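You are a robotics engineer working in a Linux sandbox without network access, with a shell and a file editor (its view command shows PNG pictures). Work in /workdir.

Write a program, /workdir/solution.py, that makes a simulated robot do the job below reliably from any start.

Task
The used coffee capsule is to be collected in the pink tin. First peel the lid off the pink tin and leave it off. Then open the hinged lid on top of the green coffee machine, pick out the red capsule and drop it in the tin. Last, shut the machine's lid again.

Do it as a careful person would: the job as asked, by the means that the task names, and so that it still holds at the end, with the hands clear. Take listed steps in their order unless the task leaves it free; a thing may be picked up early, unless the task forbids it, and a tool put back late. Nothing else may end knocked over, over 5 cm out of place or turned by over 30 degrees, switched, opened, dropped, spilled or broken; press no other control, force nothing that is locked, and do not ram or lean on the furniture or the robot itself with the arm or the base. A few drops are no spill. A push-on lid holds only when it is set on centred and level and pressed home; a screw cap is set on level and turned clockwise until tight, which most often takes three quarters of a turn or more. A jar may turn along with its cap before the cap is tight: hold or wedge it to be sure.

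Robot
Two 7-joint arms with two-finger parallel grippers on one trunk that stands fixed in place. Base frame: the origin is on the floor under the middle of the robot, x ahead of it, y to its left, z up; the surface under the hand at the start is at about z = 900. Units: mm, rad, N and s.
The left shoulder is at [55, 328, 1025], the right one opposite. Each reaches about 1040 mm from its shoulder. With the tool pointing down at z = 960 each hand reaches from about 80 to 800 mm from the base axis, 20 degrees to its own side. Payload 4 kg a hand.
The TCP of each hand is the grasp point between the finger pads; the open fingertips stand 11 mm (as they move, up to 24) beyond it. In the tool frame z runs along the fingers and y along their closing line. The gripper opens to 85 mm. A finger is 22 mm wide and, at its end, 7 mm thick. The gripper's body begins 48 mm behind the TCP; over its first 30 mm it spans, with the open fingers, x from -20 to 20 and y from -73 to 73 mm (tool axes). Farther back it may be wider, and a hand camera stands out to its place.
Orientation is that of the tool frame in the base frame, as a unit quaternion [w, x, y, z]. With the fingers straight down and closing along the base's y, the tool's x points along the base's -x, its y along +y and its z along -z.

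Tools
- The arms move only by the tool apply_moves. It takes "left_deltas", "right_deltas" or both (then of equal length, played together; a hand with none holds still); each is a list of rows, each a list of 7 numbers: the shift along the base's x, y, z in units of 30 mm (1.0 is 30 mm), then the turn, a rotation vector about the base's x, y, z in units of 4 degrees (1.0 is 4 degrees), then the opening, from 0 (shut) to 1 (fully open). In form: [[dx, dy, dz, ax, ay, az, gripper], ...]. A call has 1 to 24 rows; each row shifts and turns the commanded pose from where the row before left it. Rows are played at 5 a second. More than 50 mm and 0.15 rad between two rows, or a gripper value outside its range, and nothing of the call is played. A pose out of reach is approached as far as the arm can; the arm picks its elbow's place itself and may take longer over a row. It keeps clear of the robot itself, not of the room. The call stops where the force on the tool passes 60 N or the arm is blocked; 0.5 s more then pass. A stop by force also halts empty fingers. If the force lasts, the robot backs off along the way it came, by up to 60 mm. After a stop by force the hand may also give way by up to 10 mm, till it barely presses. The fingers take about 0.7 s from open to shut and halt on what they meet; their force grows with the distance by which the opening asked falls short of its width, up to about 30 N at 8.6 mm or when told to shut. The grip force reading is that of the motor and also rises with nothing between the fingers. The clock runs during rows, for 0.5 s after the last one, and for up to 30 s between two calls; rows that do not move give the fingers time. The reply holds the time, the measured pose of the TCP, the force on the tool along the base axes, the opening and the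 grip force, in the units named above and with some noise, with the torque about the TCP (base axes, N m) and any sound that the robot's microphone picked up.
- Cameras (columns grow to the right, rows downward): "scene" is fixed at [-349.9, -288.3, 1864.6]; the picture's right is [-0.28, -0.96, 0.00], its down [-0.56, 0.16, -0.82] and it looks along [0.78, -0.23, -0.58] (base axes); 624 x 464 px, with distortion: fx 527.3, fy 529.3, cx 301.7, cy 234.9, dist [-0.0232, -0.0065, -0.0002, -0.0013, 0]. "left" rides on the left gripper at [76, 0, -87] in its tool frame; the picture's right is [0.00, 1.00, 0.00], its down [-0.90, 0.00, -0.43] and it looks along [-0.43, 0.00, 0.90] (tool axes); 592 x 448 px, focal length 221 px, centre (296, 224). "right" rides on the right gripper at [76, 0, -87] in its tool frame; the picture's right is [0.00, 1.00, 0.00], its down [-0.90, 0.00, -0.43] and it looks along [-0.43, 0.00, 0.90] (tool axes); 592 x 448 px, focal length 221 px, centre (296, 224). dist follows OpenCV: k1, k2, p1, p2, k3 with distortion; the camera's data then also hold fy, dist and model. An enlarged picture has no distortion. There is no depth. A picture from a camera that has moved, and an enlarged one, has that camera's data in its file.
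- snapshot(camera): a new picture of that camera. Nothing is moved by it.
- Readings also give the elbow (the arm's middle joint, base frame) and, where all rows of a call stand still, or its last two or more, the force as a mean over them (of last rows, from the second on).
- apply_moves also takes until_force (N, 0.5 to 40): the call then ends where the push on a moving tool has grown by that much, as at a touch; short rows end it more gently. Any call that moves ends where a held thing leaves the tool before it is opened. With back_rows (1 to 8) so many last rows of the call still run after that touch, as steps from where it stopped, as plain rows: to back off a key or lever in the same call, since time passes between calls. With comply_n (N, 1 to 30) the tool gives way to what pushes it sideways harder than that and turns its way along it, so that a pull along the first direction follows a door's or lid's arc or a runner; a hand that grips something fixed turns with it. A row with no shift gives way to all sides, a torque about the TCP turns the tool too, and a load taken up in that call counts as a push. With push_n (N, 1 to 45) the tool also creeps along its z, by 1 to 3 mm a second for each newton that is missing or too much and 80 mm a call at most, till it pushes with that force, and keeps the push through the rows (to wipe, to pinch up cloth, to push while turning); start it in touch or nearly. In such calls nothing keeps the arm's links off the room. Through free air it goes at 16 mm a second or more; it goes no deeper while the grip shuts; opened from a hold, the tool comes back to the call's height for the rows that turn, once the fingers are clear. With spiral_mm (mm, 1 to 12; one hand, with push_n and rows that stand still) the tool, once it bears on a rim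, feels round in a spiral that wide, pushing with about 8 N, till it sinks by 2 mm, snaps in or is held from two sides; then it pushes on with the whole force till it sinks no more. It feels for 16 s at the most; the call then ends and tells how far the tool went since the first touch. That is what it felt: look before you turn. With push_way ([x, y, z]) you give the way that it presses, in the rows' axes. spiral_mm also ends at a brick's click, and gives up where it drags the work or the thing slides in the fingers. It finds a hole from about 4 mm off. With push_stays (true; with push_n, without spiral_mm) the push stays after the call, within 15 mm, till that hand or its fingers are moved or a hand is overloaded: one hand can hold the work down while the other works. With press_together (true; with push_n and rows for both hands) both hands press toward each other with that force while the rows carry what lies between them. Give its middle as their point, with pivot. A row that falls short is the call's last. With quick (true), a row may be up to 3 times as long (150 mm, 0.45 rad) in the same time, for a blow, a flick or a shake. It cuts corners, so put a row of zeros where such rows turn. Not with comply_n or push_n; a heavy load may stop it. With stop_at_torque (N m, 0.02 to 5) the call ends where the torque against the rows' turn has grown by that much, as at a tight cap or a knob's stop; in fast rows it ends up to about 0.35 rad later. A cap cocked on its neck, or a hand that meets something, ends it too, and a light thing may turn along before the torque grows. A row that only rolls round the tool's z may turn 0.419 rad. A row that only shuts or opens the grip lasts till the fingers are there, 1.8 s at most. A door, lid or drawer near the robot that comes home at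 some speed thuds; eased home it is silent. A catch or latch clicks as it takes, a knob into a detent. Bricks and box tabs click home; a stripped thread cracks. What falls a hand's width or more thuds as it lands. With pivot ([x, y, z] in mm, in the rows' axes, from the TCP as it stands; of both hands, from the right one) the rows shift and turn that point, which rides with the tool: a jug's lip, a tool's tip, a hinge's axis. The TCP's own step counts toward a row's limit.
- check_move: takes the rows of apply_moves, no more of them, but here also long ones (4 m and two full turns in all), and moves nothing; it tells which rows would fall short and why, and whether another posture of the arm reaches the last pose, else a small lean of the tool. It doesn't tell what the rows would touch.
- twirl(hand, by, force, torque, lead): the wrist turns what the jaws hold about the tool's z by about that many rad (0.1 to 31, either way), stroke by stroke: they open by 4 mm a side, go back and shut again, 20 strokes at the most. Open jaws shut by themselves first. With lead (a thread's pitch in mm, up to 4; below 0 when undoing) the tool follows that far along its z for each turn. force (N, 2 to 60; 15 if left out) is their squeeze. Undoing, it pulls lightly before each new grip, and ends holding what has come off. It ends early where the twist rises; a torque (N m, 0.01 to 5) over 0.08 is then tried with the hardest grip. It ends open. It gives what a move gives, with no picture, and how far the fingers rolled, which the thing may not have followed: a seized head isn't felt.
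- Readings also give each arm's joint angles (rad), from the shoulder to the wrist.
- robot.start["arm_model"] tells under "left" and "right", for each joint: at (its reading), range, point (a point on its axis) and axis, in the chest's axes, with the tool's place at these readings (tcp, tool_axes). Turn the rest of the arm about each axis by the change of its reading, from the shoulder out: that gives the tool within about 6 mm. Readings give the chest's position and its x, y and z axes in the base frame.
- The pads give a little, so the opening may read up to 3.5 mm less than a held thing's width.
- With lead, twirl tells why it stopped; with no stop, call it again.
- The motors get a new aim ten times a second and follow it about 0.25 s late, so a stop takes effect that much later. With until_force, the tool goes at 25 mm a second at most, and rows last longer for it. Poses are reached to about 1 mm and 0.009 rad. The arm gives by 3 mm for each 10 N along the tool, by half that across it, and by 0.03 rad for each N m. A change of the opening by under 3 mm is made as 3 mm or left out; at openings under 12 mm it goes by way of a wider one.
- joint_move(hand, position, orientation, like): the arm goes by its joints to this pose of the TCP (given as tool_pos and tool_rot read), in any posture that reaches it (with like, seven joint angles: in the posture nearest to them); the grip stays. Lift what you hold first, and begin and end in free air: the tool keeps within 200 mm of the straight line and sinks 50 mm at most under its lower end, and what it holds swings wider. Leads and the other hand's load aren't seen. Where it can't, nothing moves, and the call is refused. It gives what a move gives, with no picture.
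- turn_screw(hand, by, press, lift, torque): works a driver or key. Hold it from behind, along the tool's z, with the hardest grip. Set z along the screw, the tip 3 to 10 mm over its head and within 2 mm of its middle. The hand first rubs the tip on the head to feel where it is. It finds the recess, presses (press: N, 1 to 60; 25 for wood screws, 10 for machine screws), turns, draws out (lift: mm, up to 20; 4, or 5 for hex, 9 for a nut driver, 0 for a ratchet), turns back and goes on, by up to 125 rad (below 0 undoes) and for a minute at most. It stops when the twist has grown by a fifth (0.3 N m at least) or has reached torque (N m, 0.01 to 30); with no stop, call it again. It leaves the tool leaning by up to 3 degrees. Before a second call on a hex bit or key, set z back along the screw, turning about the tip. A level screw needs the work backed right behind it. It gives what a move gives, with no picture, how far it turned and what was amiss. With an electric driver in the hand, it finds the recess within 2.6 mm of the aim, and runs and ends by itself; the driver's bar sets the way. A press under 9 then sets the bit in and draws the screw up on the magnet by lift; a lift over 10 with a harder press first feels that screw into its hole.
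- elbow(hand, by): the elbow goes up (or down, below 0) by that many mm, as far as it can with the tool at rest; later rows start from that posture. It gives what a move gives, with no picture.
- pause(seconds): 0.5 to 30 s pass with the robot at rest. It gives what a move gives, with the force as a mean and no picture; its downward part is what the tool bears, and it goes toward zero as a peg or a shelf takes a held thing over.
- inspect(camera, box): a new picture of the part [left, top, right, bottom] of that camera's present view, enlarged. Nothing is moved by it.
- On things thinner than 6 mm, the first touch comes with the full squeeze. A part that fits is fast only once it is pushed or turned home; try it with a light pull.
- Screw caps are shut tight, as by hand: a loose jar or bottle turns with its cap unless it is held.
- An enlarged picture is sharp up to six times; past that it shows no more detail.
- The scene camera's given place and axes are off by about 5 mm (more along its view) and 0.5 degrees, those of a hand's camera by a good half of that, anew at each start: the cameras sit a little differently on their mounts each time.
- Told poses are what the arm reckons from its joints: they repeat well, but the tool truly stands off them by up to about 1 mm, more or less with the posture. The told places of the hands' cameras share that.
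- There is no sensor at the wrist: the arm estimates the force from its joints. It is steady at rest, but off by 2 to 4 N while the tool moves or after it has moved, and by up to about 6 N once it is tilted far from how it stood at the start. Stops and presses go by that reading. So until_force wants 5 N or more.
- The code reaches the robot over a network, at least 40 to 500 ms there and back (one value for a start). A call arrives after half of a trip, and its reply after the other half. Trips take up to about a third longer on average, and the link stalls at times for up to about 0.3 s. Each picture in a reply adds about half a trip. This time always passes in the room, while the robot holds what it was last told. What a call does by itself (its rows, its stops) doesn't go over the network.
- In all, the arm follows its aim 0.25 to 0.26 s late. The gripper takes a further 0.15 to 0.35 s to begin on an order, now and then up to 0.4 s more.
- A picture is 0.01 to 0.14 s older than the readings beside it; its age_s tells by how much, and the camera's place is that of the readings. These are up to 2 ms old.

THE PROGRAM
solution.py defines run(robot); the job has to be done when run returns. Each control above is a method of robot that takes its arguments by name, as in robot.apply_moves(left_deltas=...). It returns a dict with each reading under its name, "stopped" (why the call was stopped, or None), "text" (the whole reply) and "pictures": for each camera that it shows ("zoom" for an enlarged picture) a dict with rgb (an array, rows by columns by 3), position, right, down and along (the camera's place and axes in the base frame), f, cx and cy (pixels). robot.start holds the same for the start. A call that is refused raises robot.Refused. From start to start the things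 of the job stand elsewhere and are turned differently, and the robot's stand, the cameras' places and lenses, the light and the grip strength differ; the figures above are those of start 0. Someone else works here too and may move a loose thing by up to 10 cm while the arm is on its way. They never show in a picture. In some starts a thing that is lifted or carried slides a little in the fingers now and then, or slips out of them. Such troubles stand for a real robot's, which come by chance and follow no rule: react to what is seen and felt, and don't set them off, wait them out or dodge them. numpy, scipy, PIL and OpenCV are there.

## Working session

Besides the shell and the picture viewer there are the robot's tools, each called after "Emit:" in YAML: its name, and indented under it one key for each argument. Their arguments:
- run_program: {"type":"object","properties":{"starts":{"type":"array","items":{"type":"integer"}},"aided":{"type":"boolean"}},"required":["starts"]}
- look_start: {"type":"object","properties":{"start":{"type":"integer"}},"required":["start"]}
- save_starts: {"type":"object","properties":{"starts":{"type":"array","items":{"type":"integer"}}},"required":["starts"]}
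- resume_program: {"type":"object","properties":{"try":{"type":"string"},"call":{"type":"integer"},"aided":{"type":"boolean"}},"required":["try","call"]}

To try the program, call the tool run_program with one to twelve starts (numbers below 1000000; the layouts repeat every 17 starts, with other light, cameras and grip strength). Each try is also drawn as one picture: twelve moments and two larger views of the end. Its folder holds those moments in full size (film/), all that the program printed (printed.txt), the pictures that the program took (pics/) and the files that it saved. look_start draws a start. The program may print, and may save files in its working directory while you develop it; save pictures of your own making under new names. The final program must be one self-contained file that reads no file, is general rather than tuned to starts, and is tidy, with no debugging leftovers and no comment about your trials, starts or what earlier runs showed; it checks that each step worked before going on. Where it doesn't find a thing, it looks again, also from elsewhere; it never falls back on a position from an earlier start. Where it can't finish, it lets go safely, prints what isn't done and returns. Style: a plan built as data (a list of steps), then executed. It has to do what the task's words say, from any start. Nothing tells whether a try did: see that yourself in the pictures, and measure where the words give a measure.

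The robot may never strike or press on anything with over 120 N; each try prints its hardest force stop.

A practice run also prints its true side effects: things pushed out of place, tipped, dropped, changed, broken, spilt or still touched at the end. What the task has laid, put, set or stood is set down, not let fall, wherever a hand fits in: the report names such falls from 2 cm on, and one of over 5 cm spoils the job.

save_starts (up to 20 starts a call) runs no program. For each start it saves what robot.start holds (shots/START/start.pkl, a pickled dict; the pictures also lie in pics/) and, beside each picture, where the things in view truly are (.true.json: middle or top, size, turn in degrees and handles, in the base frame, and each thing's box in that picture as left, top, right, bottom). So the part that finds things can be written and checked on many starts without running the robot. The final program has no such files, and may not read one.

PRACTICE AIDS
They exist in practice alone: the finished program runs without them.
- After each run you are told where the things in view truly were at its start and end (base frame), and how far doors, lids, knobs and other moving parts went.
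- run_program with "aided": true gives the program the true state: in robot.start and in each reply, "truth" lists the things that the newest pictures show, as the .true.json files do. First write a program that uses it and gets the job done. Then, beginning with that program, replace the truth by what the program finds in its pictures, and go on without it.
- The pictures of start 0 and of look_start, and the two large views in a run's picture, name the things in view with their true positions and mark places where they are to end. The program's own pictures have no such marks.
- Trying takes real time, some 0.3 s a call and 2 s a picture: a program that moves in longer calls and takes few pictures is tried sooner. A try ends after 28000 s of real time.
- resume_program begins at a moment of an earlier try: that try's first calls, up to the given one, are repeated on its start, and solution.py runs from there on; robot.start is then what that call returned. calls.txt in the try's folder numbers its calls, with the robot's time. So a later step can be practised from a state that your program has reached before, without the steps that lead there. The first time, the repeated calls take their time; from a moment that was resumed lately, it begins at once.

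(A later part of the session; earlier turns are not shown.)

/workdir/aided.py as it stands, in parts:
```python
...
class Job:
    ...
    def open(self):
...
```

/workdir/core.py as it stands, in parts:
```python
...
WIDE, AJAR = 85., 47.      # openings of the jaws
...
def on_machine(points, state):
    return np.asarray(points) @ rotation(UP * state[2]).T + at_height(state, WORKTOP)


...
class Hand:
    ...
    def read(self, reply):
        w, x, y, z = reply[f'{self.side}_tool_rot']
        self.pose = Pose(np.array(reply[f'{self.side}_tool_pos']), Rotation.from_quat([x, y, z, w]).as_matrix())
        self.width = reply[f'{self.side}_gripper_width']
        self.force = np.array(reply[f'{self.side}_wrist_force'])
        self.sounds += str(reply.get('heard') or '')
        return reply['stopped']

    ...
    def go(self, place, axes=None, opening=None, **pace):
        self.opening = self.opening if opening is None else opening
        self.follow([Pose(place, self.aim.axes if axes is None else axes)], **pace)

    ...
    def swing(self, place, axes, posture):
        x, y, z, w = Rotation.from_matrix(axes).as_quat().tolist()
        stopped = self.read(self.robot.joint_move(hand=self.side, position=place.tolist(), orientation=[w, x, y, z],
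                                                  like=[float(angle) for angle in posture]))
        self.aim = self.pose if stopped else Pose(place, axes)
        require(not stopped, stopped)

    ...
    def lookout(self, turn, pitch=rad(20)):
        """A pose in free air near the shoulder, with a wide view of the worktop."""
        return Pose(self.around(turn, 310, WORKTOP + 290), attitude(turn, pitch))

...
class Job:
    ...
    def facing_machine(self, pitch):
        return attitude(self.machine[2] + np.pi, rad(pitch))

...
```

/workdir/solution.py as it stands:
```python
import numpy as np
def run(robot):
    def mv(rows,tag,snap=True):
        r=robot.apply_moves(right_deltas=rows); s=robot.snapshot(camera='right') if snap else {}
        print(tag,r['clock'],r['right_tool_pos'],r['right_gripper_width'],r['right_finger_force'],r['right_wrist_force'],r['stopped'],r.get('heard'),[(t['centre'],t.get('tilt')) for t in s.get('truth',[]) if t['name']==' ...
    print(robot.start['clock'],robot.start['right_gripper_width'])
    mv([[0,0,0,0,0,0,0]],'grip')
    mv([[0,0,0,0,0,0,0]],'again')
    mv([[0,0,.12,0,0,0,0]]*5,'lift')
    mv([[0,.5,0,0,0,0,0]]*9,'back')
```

```bash
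cd /workdir && sed -n 330,700p core.py
```

```text
    def clearance(self, places):
        """Distance to the nearest thing or edge."""
        cells = (np.atleast_2d(places) - self.grid[0, 0])[:, :2] / self.STEP
        return map_coordinates(self.room, cells.T, order=1)

    def free_places(self, clearance):
        return list(self.grid[::6, ::6][self.room[::6, ::6] > clearance])


# --------------------------------------------------------------------------------------- the machine
# A machine's state is (x, y, the way its front faces, the angle of its flap).

def prism(back, front, half, nose, low, high):
    """Corners of an upright block with a round nose."""
    bend = rad(np.arange(-90, 91, 22.5))
    side = np.sign(bend) * (half - nose) + nose * np.sin(bend)
    plan = [(back, -half), *zip(front - nose + nose * np.cos(bend), side), (back, half)]
    return np.array([(x, y, z) for x, y in plan for z in (low, high)], float)


HOUSING = [prism(-97, 88, 54, 50, 0, 172), prism(-97, 0, 54, 2, 172, 227), prism(60, 116, 35, 18, 145, 172)]
FLAP = prism(0, 119, 54.5, 54, 175, 227)
BALL = KNOB + [(x, r * np.cos(a), r * np.sin(a)) for x, r in ((-10, 10.3), (-3, 12.8), (4, 10.3), (7.5, 4.5))
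               for a in rad(np.arange(0, 360, 22.5))]
# Boxes that the hand keeps out of, by two corners: housing, raised flap, spout and cup stand.
BULK = np.array([[(-170, -56, 0), (90, 56, 172)], [(-170, -56, 0), (30, 56, 390)],
                 [(0, -37, 143), (121, 37, 172)], [(0, -40, 0), (156, 40, 41)]])


def on_machine(points, state):
    return np.asarray(points) @ rotation(UP * state[2]).T + at_height(state, WORKTOP)


def room_to_machine(points, state):
    local = (points - at_height(state, WORKTOP)) @ rotation(UP * state[2])
    return np.min([np.maximum(low - local, local - high).max(-1) for low, high in BULK], 0)


def on_flap(points, state):
    return on_machine((points - HINGE) @ rotation([0, -state[3], 0]).T + HINGE, state)


def machine_solids(state):
    return [on_machine(block, state) for block in HOUSING] + [on_flap(FLAP, state)]


def fit_machine(views, state, steps, free_flap=False):
    """Climb, in ever shorter steps, to the state whose outline covers the most green. Returns score and state."""
    layers = [(view, np.float32((2 * green(view) - 1) * view.seen)) for view in views]

    def score(guess, knob_weight):
        return sum(cv2.sumElems(evidence * view.silhouette(machine_solids(guess)))[0]
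                   - knob_weight * evidence[view.silhouette([on_flap(BALL, guess)]) > 0].sum()
                   for view, evidence in layers)

    for step in steps:
        ahead, aside = heading(state[2])[:2], heading(state[2] + np.pi / 2)[:2]
        moves = [[*ahead, 0, 0], [*aside, 0, 0], [*-aside, 1 / KNOB[0], 0], [0, 0, .01, 0]] + [[0, 0, 0, .01]] * free_flap
        moves = step * np.vstack([moves, np.negative(moves)])
        knob_weight = 1 if step > 2 else 4
        top = score(state, knob_weight)
        while max(scores := [score(state + move, knob_weight) for move in moves]) > top:
            state, top = state + moves[np.argmax(scores)], max(scores)
    return top, state


def shows_machine(view, state):
    inside = view.silhouette(machine_solids(state)) * view.seen > 0
    return inside.sum() > 1500 and green(view)[inside].mean() > .65


def spot_machine(view):
    """The rough state of the shut machine, from the large green patches of a view, or None."""
    _, _, stats, centres = cv2.connectedComponentsWithStats(np.uint8(cv2.blur(green(view) * view.seen, (9, 9)) > .6))
    fits = []
    for centre in centres[1:][stats[1:, cv2.CC_STAT_AREA] > 1500]:
        middle = view.on_level(centre, WORKTOP + 140)
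        if (middle - view.eye) @ view.axes[2] > 0 and distance(middle, view.eye) < 1200:
            fits += [fit_machine([view], np.array([*middle[:2], bearing(view.eye - middle) + turn, 0]), (20, 10, 5))
                     for turn in rad(np.arange(-120, 121, 40))]
    state = max(fits, key=lambda fit: fit[0])[1] if fits else None
    return state if fits and shows_machine(view, state) else None


# ----------------------------------------------------------------------------------------- the hands

class Hand:
    """One arm with its jaws and its camera."""

    def __init__(self, robot, side):
        self.robot, self.side = robot, side
        self.shoulder = np.add(robot.start['arm_model'][side]['point'][1], robot.start['chest position'])
        self.opening, self.load, self.sounds, self.camera_offset = WIDE, None, '', np.zeros(3)
        self.read(robot.start)
        self.aim = self.pose

    def read(self, reply):
        w, x, y, z = reply[f'{self.side}_tool_rot']
        self.pose = Pose(np.array(reply[f'{self.side}_tool_pos']), Rotation.from_quat([x, y, z, w]).as_matrix())
        self.width = reply[f'{self.side}_gripper_width']
        self.force = np.array(reply[f'{self.side}_wrist_force'])
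        self.sounds += str(reply.get('heard') or '')
        return reply['stopped']

    def play(self, poses, step, turn, **options):
        """Run through the poses in straight lines, by so many mm and rad a row. Returns why it stopped early."""
        rows = []
        for pose in poses:
            shift, spin = pose.place - self.aim.place, Rotation.from_matrix(pose.axes @ self.aim.axes.T).as_rotvec()
            count = int(max(np.linalg.norm(shift) / step, np.linalg.norm(spin) / turn)) + 1
            row = [*(shift / 30 / count), *(np.degrees(spin) / 4 / count), self.opening / WIDE]
            rows += [[float(value) for value in row]] * count
            self.aim = pose
        for first in range(0, len(rows), 24):
            stopped = self.read(self.robot.apply_moves(**{f'{self.side}_deltas': rows[first:first + 24]}, **options))
            if stopped:
                self.aim = self.pose
                return stopped
        return None

    def follow(self, poses, step=30, turn=.1):
        stopped = self.play(poses, step, turn)
        require(not stopped, stopped)
        if np.linalg.norm(self.pose.place - self.aim.place) > 15:
            self.aim = self.pose
            raise Setback(f'the {self.side} hand fell short of its aim')

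    def go(self, place, axes=None, opening=None, **pace):
        self.opening = self.opening if opening is None else opening
        self.follow([Pose(place, self.aim.axes if axes is None else axes)], **pace)

    def shift(self, vector, **pace):
        self.go(self.aim.place + vector, **pace)

    def rise_to(self, z, **pace):
        self.go(at_height(self.aim.place, z), **pace)

    def press_to(self, place, force, step):
        """Go straight to a place, or until the push grows by that force. Returns whether it was stopped."""
        start, axes = self.aim
        line = place - start
        stopped = self.play([Pose(place, axes)], step, .1, until_force=force)
        if stopped:
            self.aim = Pose(start + line * ((self.pose.place - start) @ line) / max(line @ line, 1e-6), axes)
        return bool(stopped)

    def feel_to(self, place, force=8, step=5):
        """Go to a place or until a touch holds the hand back for good. Returns the distance left."""
        for _ in range(3):
            before = self.pose.place
            if not self.press_to(place, force, step) or np.linalg.norm(self.pose.place - before) < 1.5:
                break
        return np.linalg.norm(self.pose.place - place)

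    def lower_to(self, z, step=4):
        return self.feel_to(at_height(self.aim.place, z), 6, step)

    def swing(self, place, axes, posture):
        x, y, z, w = Rotation.from_matrix(axes).as_quat().tolist()
        stopped = self.read(self.robot.joint_move(hand=self.side, position=place.tolist(), orientation=[w, x, y, z],
                                                  like=[float(angle) for angle in posture]))
        self.aim = self.pose if stopped else Pose(place, axes)
        require(not stopped, stopped)

    def around(self, turn, radius, z):
        """A place by its bearing and distance from the shoulder."""
        return at_height(self.shoulder + radius * heading(turn), z)

    def draw_in(self):
        """Bring an upright hand near the shoulder, where it is free to rise."""
        if distance(self.aim.place, self.shoulder) > 320 and self.aim.axes[2, 2] < -.7:
            self.go(self.around(bearing(self.aim.place - self.shoulder), 290, self.aim.place[2]))

    def lookout(self, turn, pitch=rad(20)):
        """A pose in free air near the shoulder, with a wide view of the worktop."""
        return Pose(self.around(turn, 310, WORKTOP + 290), attitude(turn, pitch))

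    def settle(self, turn):
        """Swing to a lookout, with all joints far from their limits."""
        self.swing(*self.lookout(turn), [-turn, -.3, 0, 1.7, 0, 1.4, 0])

    def grip(self, thing):
        self.load, self.opening = thing, 0
        for _ in range(2):
            if not self.play([self.aim], 1, 1):
                break
        require(self.holds(thing), f'the {self.side} jaws read {self.width} mm on the {thing}')

    def holds(self, thing):
        low, high = WIDTHS[thing]
        return self.load == thing and low < self.width < high

    def release(self, by=24):
        self.load = None
        self.go(self.aim.place, opening=min(WIDE, self.width + by))

    def look(self):
        return View(self.robot.snapshot(camera=self.side)['pictures'][self.side], self.pose, self.width, self.camera_offset)

    def calibrate(self, views):
        """Correct the camera's place by views taken with open jaws, and return them corrected."""
        self.camera_offset = self.camera_offset + camera_offset(views)
        return [View(view.picture, view.pose, view.width, self.camera_offset) for view in views]


# ------------------------------------------------------------------------------------------- the job

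class Job:
    """What is known of the room, and the steps of the plan. A step that did not work raises Setback."""

    def __init__(self, robot):
        self.left, self.right = Hand(robot, 'left'), Hand(robot, 'right')
        self.machine = None
        self.worktop, self.sweeps = None, 0
        self.tin = None            # where the tin stands
        self.home = None           # where it stood when it was first taken
        self.lidded = True
        self.grip_side = 0.        # from the tin's yaw to the heading of the hands that hold it
        self.station = None        # where the tin is to stand while its lid is peeled
        self.bad_stations = []
        self.left_way_out = []     # poses that lead the left hand back from the tin
        self.tin_glow = 0.         # how red the bottom of the empty tin looks
        self.capsule = None        # its middle, with the tool axes in which to grip it
        self.search_views = []
        self.collected = False

    # Looking around

    def find_machine(self):
        hand = self.right
        hand.draw_in()
        for turn in rad([-45, 10, -100, 60]):
            hand.swing(hand.around(turn, 430, WORKTOP + 310), attitude(turn, rad(60)), [turn, -.2, 0, 2, 0, .3, 0])
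            self.machine = spot_machine(hand.look())
            if self.machine is not None:
                return
        raise Setback('no green machine is in view')

    def sweep(self):
        """Views of the worktop around the right shoulder; each sweep stands and reaches a little differently."""
        hand, views = self.right, []
        wider = self.sweeps % 4 * 12
        self.sweeps += 1
        hand.draw_in()
        for turn in rad(np.arange(-110 - wider / 2, 16 + 2 * wider, 25)):
            hand.go(*hand.lookout(turn, rad(20 + wider / 3)), None if hand.load else WIDE, step=40, turn=.13)
            views.append(hand.look())
        return views

    def can_look_at(self, place):
        return 150 < distance(place, self.right.shoulder) < 650 and distance(place, on_machine(KNOB, self.machine)) > 130

    def find_tin(self):
        views = self.right.calibrate(self.sweep())
        for place in likely_tops(views, LID, self.right.shoulder):
            if self.can_look_at(place) and self.sight_tin(Square(place, 0.), [LID]):
                self.worktop = Worktop(views, self.right.shoulder, place)
                return
        raise Setback('no pink tin is in view')

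    def sight_tin(self, guess, outlines):
        """Look for the tin from above a guessed place. Returns the view if it was found."""
        hand = self.right
        turn = bearing(guess.place - hand.shoulder)
        hand.go(at_height(guess.place - 45 * heading(turn), RIM + 62), attitude(turn, rad(20)),
                None if hand.load else WIDE, step=25)
        view = hand.look()
        for outline in outlines:
            if found := find_square(view, outline, guess, 150):
                self.tin, self.lidded = found, outline is LID
                return view
        return None

    def tin_guesses(self, outlines):
        """Where to look: where the tin was left, around that place, and wherever a new sweep suggests."""
        place, yaw = self.tin
        yield self.tin
        for k in range(4):
            yield Square(place + 80 * heading(bearing(self.right.shoulder - place) + k * np.pi / 2), yaw)
        views = self.sweep()
        for outline in outlines:
            yield from (Square(top, yaw) for top in likely_tops(views, outline, self.right.shoulder))

    def locate_tin(self, outlines=(LID, MOUTH)):
        """See where the tin stands now; a new place is confirmed from above it. Returns the last view."""
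        last = self.tin
        for guess in self.tin_guesses(outlines):
            view = self.can_look_at(guess.place) and self.sight_tin(guess, outlines)
            if view and distance(self.tin.place, last.place) > 15:
                view = self.can_look_at(self.tin.place) and self.sight_tin(self.tin, outlines)
            if view:
                return view
        self.tin = last
        raise Setback('the tin is not in view')

    def hover_over_tin(self, outline):
        self.right.go(at_height(self.tin.place, RIM + 23), attitude(self.tin.yaw + self.grip_side), WIDE)
        found = find_square(self.right.look(), outline, self.tin, 25)
        require(found, 'the tin is not under the hand as expected')
        self.tin, self.lidded = found, outline is LID

    # Peeling the tin

    def left_can_hold(self, place, turn):
        """Whether the left arm can lie toward the tin along this heading, clear of the right arm and the machine."""
        left, right = self.left.shoulder, self.right.shoulder
        for wrist in (place - 300 * heading(turn), place - 400 * heading(turn)):
            if not (wrist[0] > right[0] + 100 and 350 < distance(wrist, left) < 675
                    and abs(wrap(turn - bearing(wrist - left))) < rad(75)
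                    and min(gap(right, left, wrist), gap(right, wrist, place)) > 150
                    and gap(on_machine([120, 0, 0], self.machine), wrist, place) > 170):
                return False
        return not any(distance(place, bad) < 40 and abs(wrap(turn - bad_turn)) < rad(20)
                       for bad, bad_turn in self.bad_stations)

    def choose_station(self):
        """The least shift and twist of the tin after which both hands can take it."""
        start, options = self.tin.place, []
        room = min(55, self.worktop.clearance(start)[0] - 3)
        for place in [start] + self.worktop.free_places(72):
            if 190 < distance(place, self.right.shoulder) < 620 and self.worktop.clearance(np.linspace(start, place)).min() > room:
                options += [(distance(place, start) + 1.5 * abs(twist), place, rad(twist)) for twist in range(-45, 46, 15)]
        for _, place, twist in sorted(options, key=lambda option: option[0]):
            for side in np.arange(4) * np.pi / 2:
                if self.left_can_hold(place, self.tin.yaw + twist + side):
                    self.station, self.grip_side = Square(place, self.tin.yaw + twist), side
                    return
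        raise Setback('there is no place where both hands can hold the tin')

    def grip_tin(self, thing, z):
        """Straddle the tin from above. The jaws barely clear the lid, so a finger that lands on it is moved aside."""
        hand, axes = self.right, attitude(self.tin.yaw + self.grip_side)
        for aside in (0, 2.5, -2.5):
            hand.go(at_height(self.tin.place + aside * axes[:, 1], RIM + 23), axes)
            if hand.lower_to(z) < 3:
                hand.grip(thing)
                self.tin = Square(at_height(hand.aim.place, WORKTOP), self.tin.yaw)
                return
            hand.rise_to(RIM + 23)
        raise Setback('the fingers land on top of the tin')

    def carry_tin(self, target):
        """Move the held tin just clear of the worktop and set it down."""
        hand, z = self.right, self.right.aim.place[2]
        try:
            hand.shift(UP * 7, step=3)
            hand.go(at_height(target.place, z + 7), attitude(target.yaw + self.grip_side), step=15, turn=.06)
            hand.lower_to(z if self.lidded else z - 3)
        finally:
            twist = wrap(bearing(hand.aim.axes[:, 0]) - self.grip_side - self.tin.yaw)
            self.tin = Square(at_height(hand.aim.place, WORKTOP), self.tin.yaw + twist)
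        require(hand.holds(hand.load), 'the tin has slipped')

    def take_tin(self):
        self.choose_station()
        self.hover_over_tin(LID)
        self.grip_tin('lid', RIM)
        self.home = self.home or self.tin
        if differ(self.tin, self.station, 8, rad(7)):
            self.carry_tin(self.station)

    def hold_tin(self):
        hand, turn = self.left, self.tin.yaw + self.grip_side
        axes = attitude(turn, rad(68))
        grip = at_height(self.tin.place - 15 * heading(turn), WORKTOP + 45)
        far, near = grip - 110 * axes[:, 2] + UP * 30, grip - 65 * axes[:, 2]
        self.bad_stations.append((self.tin.place, turn))
        hand.swing(far, axes, [-bearing(grip - hand.shoulder), .8, 0, 1.5, 0, -.4, 0])
        self.left_way_out = [Pose(near, axes), Pose(far, axes)]
        hand.go(near, opening=WIDE)
```

```bash
cd /workdir && sed -n 700,1100p core.py; cat shim.py
```

```text
        hand.go(near, opening=WIDE)
        require(hand.feel_to(grip, step=6) < 4, 'the left hand met something on its way to the tin')
        hand.grip('tin')
        self.bad_stations.pop()

    def peel_lid(self):
        """Lever one side of the lid up about the opposite edge, then lift it off."""
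        hand = self.right
        place, axes = hand.aim
        edge = at_height(place, RIM) - 40 * axes[:, 1]
        tilt = rotation(-axes[:, 0] * rad(5))
        hand.go(edge + tilt @ (place - edge), tilt @ axes, turn=.015)
        hand.go(at_height(place, HOVER), axes, step=4)
        require(hand.holds('lid') and abs(hand.force[2]) < 12, 'the lid has not come off')

    def resting_places(self):
        """Free places near the tin and the robot, off the left arm's line and off the tin's way home; best first."""
        tin, shoulder = self.tin.place, self.right.shoulder
        arm = tin - 400 * heading(self.tin.yaw + self.grip_side)
        places = np.array([place for place in self.worktop.free_places(62)
                           if gap(place, tin, arm) > 165 and gap(place, tin, self.home.place) > 150
                           and 220 < distance(place, shoulder) < 620
                           and distance(place, on_machine(KNOB, self.machine)) > 180])
        require(len(places), 'there is no free place on the worktop')
        cost = (distance(places, tin) + np.maximum(distance(places, shoulder) - 450, 0)
                - 3 * np.minimum(self.worktop.clearance(places), 95))
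        return peaks(-cost, places, -np.inf, 80)

    def lay_aside(self):
        """Set what the right hand holds down on the bare worktop."""
        hand = self.right
        for place in self.resting_places():
            hand.go(at_height(place, HOVER), attitude(bearing(hand.aim.axes[:, 0])), step=20)
            hand.rise_to(WORKTOP + 90, step=20)
            if hand.lower_to(WORKTOP + 10, step=5) < 30:
                hand.release()
                hand.shift(UP * 40, step=8)
                hand.rise_to(HOVER)
                return
            hand.rise_to(HOVER, step=20)
        raise Setback('something is in the way wherever the hand comes down')

    def is_displaced(self):
        return differ(self.tin, self.home, 25, rad(18))

    def withdraw_left(self):
        hand = self.left
        if self.left_way_out:
            hand.release()
            hand.follow(self.left_way_out, step=12)
            self.left_way_out = []
            hand.settle(rad(-10))

    def put_tin_back(self):
        self.carry_tin(self.home)
        self.right.release()
        self.right.rise_to(HOVER, step=8)

    def tin_redness(self):
        view = self.locate_tin([MOUTH])
        return red_patch(view, at_height(self.tin.place, WORKTOP + 15), 24)[0]

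    def see_tin_ready(self):
        self.tin_glow = self.tin_redness()

    # Working the machine

    def facing_machine(self, pitch):
        return attitude(self.machine[2] + np.pi, rad(pitch))

    def at_knob(self, angle, back=7):
        """The hand's pose on the knob, or farther back, with the flap at this angle."""
        axes = self.facing_machine(80)
        return Pose(on_flap(KNOB, [*self.machine[:3], angle]) - back * axes[:, 2], axes)

    def measure_machine(self):
        """The shut machine is measured from two sides. Of the open one, only clear changes are taken over."""
        hand, known = self.right, self.machine
        hand.go(on_machine([260, 0, 320], known), self.facing_machine(68), WIDE)
        high = hand.look()
        fits = [fit_machine([high], np.array([*known[:3], angle]), (16, 8, 4), True) for angle in (0, rad(45), FLAP_OPEN)]
        seen = max(fits, key=lambda fit: fit[0])[1]
        require(shows_machine(high, seen), 'the machine is not in view')
        angle = known[3] if abs(seen[3] - known[3]) < rad(20) else seen[3]
        moved = distance(on_machine(SEAT, seen), on_machine(SEAT, known)) > 20
        self.machine = np.array([*(seen if moved or angle < rad(20) else known)[:3], angle])
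        if angle < rad(20):
            hand.go(*self.at_knob(angle, 60))
            self.machine = fit_machine([high, hand.look()], self.machine, (8, 4, 2, 1, .5, .25))[1]

    def swing_flap(self, target):
        """Take the knob and lead it along its arc."""
        hand, start = self.right, self.machine[3]
        hand.go(*self.at_knob(start, 60), AJAR)
        hand.go(*self.at_knob(start, 30), step=15)
        require(hand.feel_to(self.at_knob(start).place) < 5, 'the hand met something before the knob')
        hand.grip('knob')
        try:
            hand.follow([self.at_knob(angle) for angle in np.linspace(start, target, int(abs(target - start) / rad(4)) + 2)[1:]])
        finally:
            knob = hand.pose.place + 7 * hand.pose.axes[:, 2] - on_machine(HINGE, self.machine)
            self.machine[3] = np.arctan2(knob[2], knob @ heading(self.machine[2])) - np.arctan2((KNOB - HINGE)[2], KNOB[0])
        require(hand.holds('knob'), 'the knob has slipped')

    def leave_knob(self):
        self.right.release()
        self.right.shift(-70 * self.right.aim.axes[:, 2], step=15)

    def open_machine(self):
        self.swing_flap(FLAP_OPEN)
        self.leave_knob()

    def shut_machine(self):
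        hand = self.right
        self.swing_flap(rad(8))
        hand.sounds = ''
        for force in (8, 20):
            if 'click' not in hand.sounds:
                hand.press_to(self.at_knob(rad(-4)).place, force, 2.5)
        self.leave_knob()
        angle = fit_machine([hand.look()], self.machine.copy(), (8, 4, 2, 1, .5), True)[1][3]
        self.machine[3] = 0 if angle < rad(7 if 'click' in hand.sounds else 3) else angle
        require(self.machine[3] == 0, "the machine's lid is still ajar")

    # Moving the capsule

    def sight_capsule(self, place, axes, reach):
        """Look for the capsule from where the hand would start toward it."""
        self.right.go(place + UP * 17 - 105 * axes[:, 2], axes, AJAR + 10)
        redness, middle = red_patch(self.right.look(), place, reach)
        self.capsule = Pose(middle, axes) if redness > .5 else None

    def look_in_seat(self):
        seat = on_machine(SEAT, self.machine)
        self.search_views = []
        self.right.go(on_machine([190, 0, 300], self.machine), self.facing_machine(80))
        self.sight_capsule(seat, self.facing_machine(84), 14)
        if self.capsule and distance(self.capsule.place, seat) < 7:
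            self.capsule = Pose(seat, self.capsule.axes)

    def grasp_axes(self, middle):
        """The tool axes that reach a loose capsule with the most room to the machine, the tin and other things."""
        shoulder = self.right.shoulder
        hull = np.vstack([*gripper_parts(60), lattice((55, 100), (-25, 25), (-70, -110)),
                          lattice((-45, 45), (-45, 45), (-120, -180, -240, -310))])
        swept = np.vstack([hull - [0, 0, back] for back in (12, 55, 105)])

        def crowding(option):
            turn, pitch = option
            axes = attitude(bearing(middle - shoulder) + turn, pitch)
            points = middle + UP * 10 + swept @ axes.T
            machine = room_to_machine(points, self.machine)
            tin = np.maximum(distance(points, self.tin.place) - 50, points[:, 2] - RIM)
            others = np.maximum(self.worktop.clearance(points), points[:, 2] - WORKTOP - 90) + 99 * (machine < 50)
            room = np.minimum(np.minimum(machine, tin), others + 6)
            out_of_reach = not 280 < np.linalg.norm(middle - 322 * axes[:, 2] - shoulder) < 715
            return (np.maximum(12 - room, 0) ** 2).sum() + 20 * abs(pitch) + 5 * abs(turn) + 1e6 * out_of_reach

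        turn, pitch = min(itertools.product(rad(np.arange(-90, 91, 15)), rad([0, -25, 25, 45, 68])), key=crowding)
        return attitude(bearing(middle - shoulder) + turn, pitch)

    def search(self, views):
        """Look through the views so far for the capsule: on top of the machine, on its cup stand, on the worktop."""
        self.search_views += views
        floor = self.worktop.grid + UP * 15
        grids = [level_grid(on_machine([100, 0, 0], self.machine), 120, 3, WORKTOP + z) for z in (187, 55)]
        allowed = [(np.abs(room_to_machine(grid, self.machine) - 12) < 5) & (room_to_machine(grid - UP * 18, self.machine) < 0)
                   for grid in grids]
        allowed.append((room_to_machine(floor, self.machine) > 5) & ~self.worktop.red_things
                       & (distance(floor, self.tin.place) > 45) & (distance(floor, self.right.shoulder) > 150))
        heats = [red_spots(self.search_views, grid) * mask for grid, mask in zip([*grids, floor], allowed)]
        places = np.vstack([grid.reshape(-1, 3) for grid in [*grids, floor]])
        for middle in peaks(np.concatenate([heat.ravel() for heat in heats]), places, .25, 40):
            axes = self.facing_machine(84) if middle[2] > RIM else self.grasp_axes(middle)
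            self.right.go(self.above_capsule(middle, axes), axes)
            self.sight_capsule(middle, axes, 25)
            if self.capsule:
                return
            self.right.go(self.above_capsule(middle, axes))

    def above_capsule(self, middle, axes):
        """Over the start of the way to the capsule, high enough to pass over the tin."""
        start = middle + UP * 17 - 105 * axes[:, 2]
        return at_height(start, max(start[2], HOVER + 40 * (1 + axes[2, 2])))

    def search_by_machine(self):
        views = []
        for aside in (0, 110, -110):
            self.right.go(on_machine([280, aside, 290], self.machine), attitude(self.machine[2] + np.pi + aside / 300, rad(55)), WIDE)
            views.append(self.right.look())
        self.search(views)

    def look_in_tin(self):
        self.collected = self.tin_redness() > min(.7, self.tin_glow + .3)

    def search_worktop(self):
        self.search(self.sweep())
        require(self.capsule, 'the capsule is not in view')

    def pick_capsule(self):
        """Reach over the capsule, sink till the fingers touch what it rests on, and grip just above that."""
        hand, (middle, axes) = self.right, self.capsule
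        place = middle - 14 * at_height(axes[:, 2], 0)
        require(hand.feel_to(place + UP * 17, step=12) < 10, 'the hand met something before the capsule')
        hand.lower_to(place[2] + 3, step=2)
        hand.shift(UP * (.3 - 5 * axes[2, 2]))
        hand.grip('capsule')
        hand.shift(UP * 18, step=4)
        hand.shift(-100 * axes[:, 2], step=15)
        hand.rise_to(self.above_capsule(middle, axes)[2], step=15)
        require(hand.holds('capsule'), 'the capsule has slipped')

    def drop_capsule(self):
        hand = self.right
        self.see_tin_ready()
        turn = bearing(self.tin.place - hand.shoulder)
        hand.go(at_height(self.tin.place + 4 * heading(turn), HOVER + 7), attitude(turn), step=15)
        require(hand.lower_to(RIM - 1, step=6) < 8, 'the hand met something over the tin')
        hand.release(12)
        hand.rise_to(HOVER + 7, step=10)

    def see_capsule_in_tin(self):
        self.look_in_tin()
        require(self.collected, 'the capsule is not in the tin')

    def draw_back(self):
        self.right.go(on_machine([260, 0, 280], self.machine), self.facing_machine(68))

    # Letting go

    def back_off(self):
        """Free the right hand; a tin or lid is set down first, the capsule is kept."""
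        hand = self.right
        if hand.holds('lid') or hand.holds('tin'):
            hand.lower_to(WORKTOP + 10, step=5)
        if hand.load and not hand.holds('capsule'):
            hand.release()
        if hand.aim.axes[2, 2] > -.8:
            hand.shift(UP * 18 * hand.holds('capsule'), step=6)
            hand.shift(-90 * hand.aim.axes[:, 2], step=15)
        hand.rise_to(max(hand.aim.place[2], HOVER), step=10)

    def retire(self):
        hand = self.right
        turn = bearing(hand.aim.place - hand.shoulder)
        with suppress(Setback):
            hand.draw_in()
            hand.go(*hand.lookout(turn))
        hand.settle(turn)

    def put_capsule_down(self):
        if self.right.holds('capsule'):
            self.lay_aside()

    def undone(self):
        faults = [('the lid is still on the tin', self.lidded),
                  ('the tin is not back in its place', self.home and self.is_displaced()),
                  ('the capsule is not in the tin', not self.collected),
                  ("the machine's lid is not shut", self.machine is not None and self.machine[3] > 0)]
        return [fault for fault, found in faults if found]


# ------------------------------------------------------------------------------------------ the plan

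# After a setback the plan goes on at the step named in redo. A step is left out unless its when() is true.
Step = namedtuple('Step', 'name action redo when', defaults=[lambda: True])
TRIES = 5


def make_plan(job):
    def lidded():
        return job.lidded

    def flap_down():
        return job.machine[3] < FLAP_OPEN - rad(12)

    def uncollected():
        return not job.collected

    def unheld():
        return not job.collected and not job.right.holds('capsule')

    def lost():
        return unheld() and not job.capsule

    find_machine, find_tin, look_at_tin = 'find the coffee machine', 'find the tin', 'look at the tin'
    measure, find_capsule, review = 'measure the machine', 'find the capsule', 'look at the open machine'
    return [
        Step(find_machine, job.find_machine, find_machine),
        Step(find_tin, job.find_tin, find_tin),
        Step(look_at_tin, job.locate_tin, look_at_tin),
        Step('take the tin to where both hands reach it', job.take_tin, look_at_tin, lidded),
        Step('hold the tin with the left hand', job.hold_tin, look_at_tin, lidded),
        Step('peel the lid off the tin', job.peel_lid, look_at_tin, lidded),
        Step('lay the lid aside', job.lay_aside, look_at_tin, lidded),
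        Step('see that the tin is open', lambda: job.hover_over_tin(MOUTH), look_at_tin),
        Step('take the tin over', lambda: job.grip_tin('tin', RIM - 7), look_at_tin, job.is_displaced),
        Step('draw the left hand back', job.withdraw_left, look_at_tin),
        Step('put the tin back', job.put_tin_back, look_at_tin, job.is_displaced),
        Step('see that the tin stands open', job.see_tin_ready, look_at_tin),
        Step(measure, job.measure_machine, measure),
        Step("open the machine's lid", job.open_machine, measure, flap_down),
        Step(find_capsule, job.look_in_seat, measure, unheld),
        Step('search by the machine', job.search_by_machine, measure, lost),
        Step('search the tin', job.look_in_tin, measure, lost),
        Step('search the worktop', job.search_worktop, measure, lost),
        Step('pick the capsule', job.pick_capsule, find_capsule, unheld),
        Step('drop the capsule in the tin', job.drop_capsule, find_capsule, uncollected),
        Step('see that the capsule is in the tin', job.see_capsule_in_tin, find_capsule, uncollected),
        Step(review, job.measure_machine, review),
        Step("shut the machine's lid", job.shut_machine, review),
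        Step('draw the right hand back', job.draw_back, 'draw the right hand back'),
    ]


def run(robot):
    job = Job(robot)
    plan = make_plan(job)
    names = [step.name for step in plan]
    troubles = (Setback, robot.Refused)
    setbacks, at = Counter(), 0
    while at < len(plan):
        step = plan[at]
        try:
            if step.when():
                step.action()
            at += 1
        except troubles as trouble:
            print(f'Could not {step.name}: {trouble}')
            setbacks[at] += 1
            giving_up = setbacks[at] == TRIES
            for let_go in [job.back_off, job.withdraw_left, job.retire] + [job.put_capsule_down] * giving_up:
                with suppress(*troubles):
                    let_go()
            if giving_up:
                print('Not done:', '; '.join(job.undone() or [step.name]))
                return
            at = names.index(step.redo)
    print("Done: the capsule is in the open tin and the machine's lid is shut.")


# ======== DEV SHIM
import pickle as _pk, time as _tm, traceback as _tb, builtins as _bi, sys as _sys
_L = open('log.txt', 'w'); _D = []; _T = {}; _S = {'step': '', 'clock': 0}
def _note(*a): _L.write(' '.join(map(str, a)) + '\n'); _L.flush()
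def print(*a): _note('PRINT', *a); _bi.print(round(_S['clock']), *[str(x)[:260] for x in a])
_read, _look, _plan, _run = Hand.read, Hand.look, make_plan, run
def _truth(reply):
    for t in reply.get('truth', []) or []: _T[t['name']] = t
def _r(self, reply):
    s = _read(self, reply); _truth(reply); _S['clock'] = reply['clock']; _S['n'] = _S.get('n', -2) + 1
    _note(' ', _S['n'], self.side[0], reply['clock'], self.pose[0], 'F', self.force, 'w', self.width, 'q', np.array(reply[self.side + '_joint angles']), 'el', np.array(reply[self.side + '_elbow']).round(), (s or '')[:150], reply.get('heard') or '')
    return s
def _l(self):
    reply = self.robot.snapshot(camera=self.side); _truth(reply); _S['n'] += 1
    pic = reply['pictures'][self.side]
    _D.append(dict(tag=_S['step'], fn=_sys._getframe(1).f_code.co_name, pic=pic, pose=tuple(self.pose), width=self.width, offset=self.camera_offset, truth=dict(_T)))
    _note('  look', len(_D) - 1, _D[-1]['fn'], [(k, _T[k]['centre'], _T[k].get('yaw', _T[k].get('now')), _T[k].get('tilt')) for k in ('tea tin', 'lid', ' coffee capsule', 'capsule lid') if k in _T])
    return View(pic, self.pose, self.width, self.camera_offset)
Hand.read, Hand.look = _r, _l
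def make_plan(job):
    def wrapped(step):
        def act():
            _S['step'] = step.name; _note('STEP', step.name); t = _tm.process_time()
            try: _hook(job, step.name); return step.action()
            finally: _note('  cpu %.1f' % (_tm.process_time() - t), 'tin', job.tin and (job.tin.place[:2], round(np.degrees(job.tin.yaw), 1)), 'side', round(np.degrees(job.grip_side)), 'machine', job.machine is not None and (job.machine[:2], np.degrees(job.machine[2:])), 'glow', round(float(job.tin_glow), 2))
        return step._replace(action=act)
    return [wrapped(s) for s in _plan(job)]
def _hook(job, name): pass
def run(robot):
    np.set_printoptions(precision=1, suppress=True, linewidth=250)
    try: _run(robot)
    finally: _pk.dump(_D, open('data.pkl', 'wb'))
```

```bash
cd /workdir && python - <<'E'
s=open('core.py').read()
s=s.replace("""        self.swing(*self.lookout(turn), [-turn, -.3, 0, 1.7, 0, 1.4, 0])""","""        self.swing(*self.lookout(turn), [turn if self.side == 'right' else -turn, -.3, 0, 1.7, 0, 1.4, 0])""")
s=s.replace("""self.right.go(on_machine([190, 0, 300], self.machine), self.facing_machine(80))""","""self.right.go(on_machine([190, 0, 300], self.machine), self.facing_machine(80), AJAR + 10)""")
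open('core.py','w').write(s)
E
cat core.py shim.py > solution.py; python -c "import solution"; ls runs | tail; grep -n "q \[" runs/017_start17/log.txt | head -20
```

```text
016_start21
016_start6
016_start7
016_start8
016_start9
017_start17
017_start21
017_start28
018_start21
019_start21
1:  -1 l 0.0 [ 373.5  335.4 1129.6] F [0. 0. 0.] w 85.3 q [-1.9 -0.3 -1.4  1.6 -0.3  1.6 -2.7] el [  89.  202. 1425.]  
2:  0 r 0.0 [ 373.7 -335.3 1129. ] F [0. 0. 0.] w 85.3 q [ 1.4 -0.1  1.3  1.6  0.1  1.6  3. ] el [  62. -379. 1443.]  
4:  1 r 9.5 [ 369.6 -634.6 1209.9] F [ 0.1  0.  -1.6] w 85.3 q [-0.8 -0.3 -0.   2.1  0.   0.4 -0. ] el [ -45. -233. 1421.]  
8:  3 r 12.1 [ 270.5 -536.2 1209.7] F [ 0.  -1.9 -0.3] w 85.3 q [-0.8 -0.7 -0.   2.2 -0.   0.6  0. ] el [-145. -130. 1333.]  
9:  4 r 15.1 [ -41.6 -621.7 1189.9] F [ 0.9 -0.8  1.8] w 85.3 q [-1.3 -0.3  0.4  1.7  0.2  1.4 -0.3] el [  19. -214. 1427.]  
11:  6 r 16.7 [  92.7 -639.2 1190.1] F [-1.1 -0.9  0. ] w 85.3 q [-1.1 -0.3  0.2  1.7  0.1  1.4 -0.2] el [   3. -234. 1431.]  
13:  8 r 18.4 [ 221.  -599.1 1190.3] F [-1.3 -0.5  0.2] w 85.3 q [-0.9 -0.2  0.1  1.7  0.   1.4 -0. ] el [  -5. -250. 1433.]  
15:  10 r 20.2 [ 319.  -507.9 1190.3] F [-0.1 -1.4 -0.8] w 85.3 q [-0.8 -0.2 -0.1  1.7 -0.   1.4  0. ] el [ -19. -263. 1433.]  
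17:  12 r 22.0 [ 370.1 -383.9 1189.9] F [ 0.3 -2.1 -1.6] w 85.3 q [-0.6 -0.3 -0.3  1.7 -0.1  1.4  0.1] el [ -32. -273. 1432.]  
19:  14 r 23.6 [ 363.8 -250.  1190. ] F [-0.6 -0.3 -0.9] w 85.3 q [-0.5 -0.3 -0.5  1.7 -0.2  1.4  0.3] el [ -48. -283. 1429.]  
21:  16 r 27.9 [ 285.8 -535.2 1075.2] F [ 0.4  0.4 -0.2] w 85.3 q [-0.8 -0.3 -0.1  2.  -0.   1.   0. ] el [ -17. -253. 1431.]  
25:  18 r 30.2 [ 279.8 -540.8 1075.6] F [ 0.4 -0.9 -0.9] w 85.3 q [-0.8 -0.3 -0.1  2.  -0.   1.   0. ] el [ -17. -252. 1431.]  
29:  20 r 32.6 [ 312.2 -571.7 1036.7] F [-1.2  0.   0.2] w 85.3 q [-0.9  0.1 -0.1  1.8  0.   1.3 -0.5] el [  89. -372. 1442.]  
31:  22 r 33.9 [ 312.  -571.6 1036.9] F [-0.7  0.   0. ] w 85.3 q [-0.9  0.1 -0.1  1.8  0.   1.3 -0.5] el [  89. -372. 1443.]  
32:  23 r 35.7 [ 311.7 -571.4 1014. ] F [ 0.1 -0.2  1.2] w 85.3 q [-0.9  0.1 -0.1  1.8  0.   1.2 -0.5] el [  94. -377. 1442.]  
33:  24 r 37.4 [ 312.2 -571.2 1014.3] F [ 0.9 -0.2  1.2] w 81.5 q [-0.9  0.1 -0.1  1.8  0.   1.2 -0.5] el [  94. -377. 1442.]  
34:  25 r 38.5 [ 311.3 -570.7 1020.1] F [ 0.   0.3 -3.9] w 81.5 q [-0.9  0.1 -0.1  1.8  0.   1.2 -0.5] el [  92. -375. 1442.]  
35:  26 r 39.3 [ 322.3 -576.5 1020.6] F [-1.7 -0.3 -2.6] w 81.5 q [-0.8  0.2 -0.1  1.8  0.   1.2 -0.5] el [ 100. -383. 1440.]  
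36:  27 r 40.3 [ 322.3 -576.4 1014.5] F [-0.7 -0.8 -1. ] w 81.5 q [-0.8  0.2 -0.1  1.8  0.   1.2 -0.5] el [ 101. -385. 1440.]  
39:  28 l 49.5 [ 283.  -467.1 1015.6] F [1.9 0.9 1.8] w 85.3 q [ 1.4  0.8  0.1  1.5 -0.2 -0.3  0.1] el [ 109.   39. 1325.]  
```

Emit:
run_program:
  starts: [21,18,19,20]
  aided: true

```text
start 21: the program ran to its end; ended at 210 s after 98 calls; force stops 0; side effects: none; picture: runs/020_start21/film.png
truly, at the start (base frame, mm): tea tin middle [-11.0, -721.0, 956.0], turned 9.0 degrees; capsule lid middle [208.0, -961.0, 1113.0], turned to -0.0 degrees (shut 0.0, open 95.0); waste knob middle [564.0, -240.0, 908.0], turned to -0.0 degrees (shut 0.0, open 70.0); tap spout middle [739.0, -480.0, 1148.0], turned to 0.0 degrees (shut -15.0, open 95.0); tap temperature collar middle [738.0, -512.0, 963.0], turned to -0.0 degrees (shut -30.0, open 45.0); sink plug middle [527.0, -366.0, 752.0], turned -135.0 degrees
truly, at the end (base frame, mm): tea tin middle [-10.0, -724.0, 956.0], turned 9.0 degrees; capsule lid middle [209.0, -961.0, 1113.0], turned to -0.0 degrees (shut 0.0, open 95.0); lid middle [268.0, -689.0, 909.0], turned -22.0 degrees; cup stand middle [210.0, -906.0, 920.0], turned 178.0 degrees; kitchen roll middle [375.0, -993.0, 1040.0], turned -135.0 degrees; large cup button middle [192.0, -1087.0, 1130.0], slid to -0.0 (shut 0.0, open 2.0); small cup button middle [216.0, -1088.0, 1130.0], slid to -0.0 (shut 0.0, open 2.0); coffee machine middle [205.0, -1046.0, 1014.0], turned 178.0 degrees; small white pot middle [176.0, -971.0, 1445.0], turned -135.0 degrees; charger cord middle [360.0, -1073.0, 1079.0]; slatted wooden block middle [509.0, -909.0, 1031.0], turned -136.0 degrees; sweetener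 box middle [217.0, -1008.0, 1451.0], turned 150.0 degrees; honey jar middle [105.0, -974.0, 1471.0], turned 170.0 degrees; kitchen roll holder middle [375.0, -993.0, 1064.0], turned -149.0 degrees; small cream jug middle [267.0, -1031.0, 1455.0], turned -163.0 degrees; ristretto coffee capsule middle [217.0, -1008.0, 1482.0], turned -135.0 degrees
truly, parts that move: capsule lid turns from 0 (shut) to 95 (open) degrees: -0 at the start, -0 to 94.7 on the way, -0 at the end; waste knob turns from 0 (shut) to 70 (open) degrees: -0 at the start, -0 to -0 on the way, -0 at the end; tap spout turns from -15 (shut) to 95 (open) degrees: 0 at the start, 0 to 0 on the way, 0 at the end; tap temperature collar turns from -30 (shut) to 45 (open) degrees: -0 at the start, -0 to -0 on the way, -0 at the end; tap lever turns from 0 (shut) to 30 (open) degrees: 0 at the start, 0 to 0 on the way, 0 at the end; frother button slides from 0 (shut) to 2 (open) mm: -0 at the start, -0 to -0 on the way, -0 at the end; small cup button slides from 0 (shut) to 2 (open) mm: -0 at the start, -0 to -0 on the way, -0 at the end; large cup button slides from 0 (shut) to 2 (open) mm: -0 at the start, -0 to -0 on the way, -0 at the end
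210 Done: the capsule is in the open tin and the machine's lid is shut.

start 18: the program ran to its end; ended at 238 s after 131 calls; force stops 0; side effects: none; picture: runs/020_start18/film.png
truly, at the start (base frame, mm): tea tin middle [273.0, -632.0, 956.0], turned 92.0 degrees; capsule lid middle [727.0, -582.0, 1113.0], turned to -0.0 degrees (shut 0.0, open 95.0); waste knob middle [468.0, 179.0, 908.0], turned to -0.0 degrees (shut 0.0, open 70.0); lid middle [273.0, -632.0, 1007.0], turned 92.0 degrees; cup stand middle [689.0, -542.0, 920.0], turned -137.0 degrees; tap spout middle [762.0, 133.0, 1148.0], turned to 0.0 degrees (shut -15.0, open 95.0)
truly, at the end (base frame, mm): tea tin middle [273.0, -635.0, 956.0], turned 93.0 degrees; capsule lid middle [763.0, -621.0, 1194.0], turned to 94.6 degrees (shut 0.0, open 95.0);  coffee capsule middle [737.0, -593.0, 1085.0], turned -90.0 degrees; waste knob middle [468.0, 179.0, 908.0], turned to -0.0 degrees (shut 0.0, open 70.0); teacup middle [276.0, -757.0, 931.0], turned -154.0 degrees; tap spout middle [762.0, 133.0, 1148.0], turned to 0.0 degrees (shut -15.0, open 95.0); lid middle [89.0, -609.0, 909.0], turned 91.0 degrees; cup stand middle [689.0, -542.0, 920.0], turned -137.0 degrees
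truly, parts that move: capsule lid turns from 0 (shut) to 95 (open) degrees: -0 at the start, -0 to 94.6 on the way, 94.6 at the end; waste knob turns from 0 (shut) to 70 (open) degrees: -0 at the start, -0 to -0 on the way, -0 at the end; tap spout turns from -15 (shut) to 95 (open) degrees: 0 at the start, 0 to 0 on the way, 0 at the end; frother button slides from 0 (shut) to 2 (open) mm: -0 at the start, -0 to -0 on the way, -0 at the end; small cup button slides from 0 (shut) to 2 (open) mm: -0 at the start, -0 to -0 on the way, -0 at the end; large cup button slides from 0 (shut) to 2 (open) mm: -0 at the start, -0 to -0 on the way, -0 at the end
129 Could not pick the capsule: the right jaws read 54.1 mm on the capsule
154 Could not pick the capsule: the right jaws read 54.1 mm on the capsule
178 Could not pick the capsule: the right jaws read 54.1 mm on the capsule
203 Could not pick the capsule: the right jaws read 54.1 mm on the capsule
228 Could not pick the capsule: the right jaws read 54.1 mm on the capsule
238 Not done: the capsule is not in the tin; the machine's lid is not shut

start 19: the program ran to its end; ended at 192 s after 100 calls; force stops 0; side effects: none; picture: runs/020_start19/film.png
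truly, at the start (base frame, mm): tea tin middle [254.0, -440.0, 956.0], turned -97.0 degrees; capsule lid middle [777.0, -532.0, 1113.0], turned to -0.0 degrees (shut 0.0, open 95.0); lid middle [254.0, -440.0, 1007.0], turned -97.0 degrees; waste knob middle [518.0, 229.0, 908.0], turned to -0.0 degrees (shut 0.0, open 70.0); teacup middle [253.0, -566.0, 931.0], turned -154.0 degrees; espresso cup middle [329.0, -690.0, 928.0], turned -144.0 degrees; saucer middle [106.0, -597.0, 910.0], turned -164.0 degrees
truly, at the end (base frame, mm): tea tin middle [253.0, -440.0, 956.0], turned -97.0 degrees; capsule lid middle [777.0, -532.0, 1113.0], turned to -0.0 degrees (shut 0.0, open 95.0); cup stand middle [739.0, -492.0, 920.0], turned -137.0 degrees; kitchen roll middle [917.0, -437.0, 1040.0], turned -90.0 degrees; waste knob middle [518.0, 229.0, 908.0], turned to -0.0 degrees (shut 0.0, open 70.0); large cup button middle [854.0, -633.0, 1130.0], slid to -0.0 (shut 0.0, open 2.0); small cup button middle [872.0, -616.0, 1130.0], slid to -0.0 (shut 0.0, open 2.0); coffee machine middle [835.0, -595.0, 1014.0], turned -137.0 degrees; small white pot middle [761.0, -562.0, 1445.0], turned -90.0 degrees; charger cord middle [964.0, -504.0, 1079.0]; slatted wooden block middle [953.0, -283.0, 1031.0], turned -91.0 degrees; lid middle [413.0, -485.0, 909.0], turned -97.0 degrees; sweetener box middle [816.0, -559.0, 1451.0], turned -165.0 degrees; honey jar middle [713.0, -615.0, 1471.0], turned -145.0 degrees; kitchen roll holder middle [917.0, -437.0, 1064.0], turned -104.0 degrees; small cream jug middle [868.0, -540.0, 1455.0], turned -118.0 degrees
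truly, parts that move: capsule lid turns from 0 (shut) to 95 (open) degrees: -0 at the start, -0 to 95 on the way, -0 at the end; waste knob turns from 0 (shut) to 70 (open) degrees: -0 at the start, -0 to -0 on the way, -0 at the end; large cup button slides from 0 (shut) to 2 (open) mm: -0 at the start, -0 to -0 on the way, -0 at the end; small cup button slides from 0 (shut) to 2 (open) mm: -0 at the start, -0 to -0 on the way, -0 at the end; frother button slides from 0 (shut) to 2 (open) mm: -0 at the start, -0 to -0 on the way, -0 at the end
121 Could not pick the capsule: stopped in row 5 (right hand): the held thing left the tool; the commanded pose is now the measured one
192 Done: the capsule is in the open tin and the machine's lid is shut.

start 20: the program ran to its end; ended at 248 s after 132 calls; force stops 0; side effects: none; picture: runs/020_start20/film.png
truly, at the start (base frame, mm): tea tin middle [184.0, -525.0, 956.0], turned 121.0 degrees; capsule lid middle [777.0, -532.0, 1113.0], turned to -0.0 degrees (shut 0.0, open 95.0); lid middle [184.0, -525.0, 1007.0], turned 121.0 degrees; teacup middle [120.0, -707.0, 931.0], turned -154.0 degrees; espresso cup middle [196.0, -831.0, 928.0], turned -144.0 degrees; waste knob middle [518.0, 229.0, 908.0], turned to -0.0 degrees (shut 0.0, open 70.0); espresso cup middle [105.0, -877.0, 928.0], turned 166.0 degrees; saucer middle [-27.0, -737.0, 910.0], turned -164.0 degrees; ramekin middle [260.0, -767.0, 1456.0], turned -165.0 degrees; mild roast coffee capsule middle [3.0, -883.0, 913.0], turned -90.0 degrees; mild roast coffee capsule middle [20.0, -942.0, 913.0], turned -90.0 degrees; strawberry jam jar middle [368.0, -748.0, 1484.0], turned -165.0 degrees
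truly, at the end (base frame, mm): tea tin middle [181.0, -526.0, 956.0], turned 122.0 degrees; capsule lid middle [813.0, -571.0, 1194.0], turned to 94.6 degrees (shut 0.0, open 95.0);  coffee capsule middle [787.0, -543.0, 1085.0], turned -90.0 degrees; waste knob middle [518.0, 229.0, 908.0], turned to -0.0 degrees (shut 0.0, open 70.0); lid middle [296.0, -649.0, 909.0], turned 150.0 degrees
truly, parts that move: capsule lid turns from 0 (shut) to 95 (open) degrees: -0 at the start, -0 to 94.6 on the way, 94.6 at the end; waste knob turns from 0 (shut) to 70 (open) degrees: -0 at the start, -0 to -0 on the way, -0 at the end; frother button slides from 0 (shut) to 2 (open) mm: -0 at the start, -0 to -0 on the way, -0 at the end; large cup button slides from 0 (shut) to 2 (open) mm: -0 at the start, -0 to -0 on the way, -0 at the end; small cup button slides from 0 (shut) to 2 (open) mm: -0 at the start, -0 to -0 on the way, -0 at the end
132 Could not pick the capsule: the right jaws read 53.5 mm on the capsule
159 Could not pick the capsule: the right jaws read 54.0 mm on the capsule
185 Could not pick the capsule: the right jaws read 54.0 mm on the capsule
212 Could not pick the capsule: the right jaws read 53.5 mm on the capsule
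238 Could not pick the capsule: the right jaws read 54.0 mm on the capsule
248 Not done: the capsule is not in the tin; the machine's lid is not shut
```

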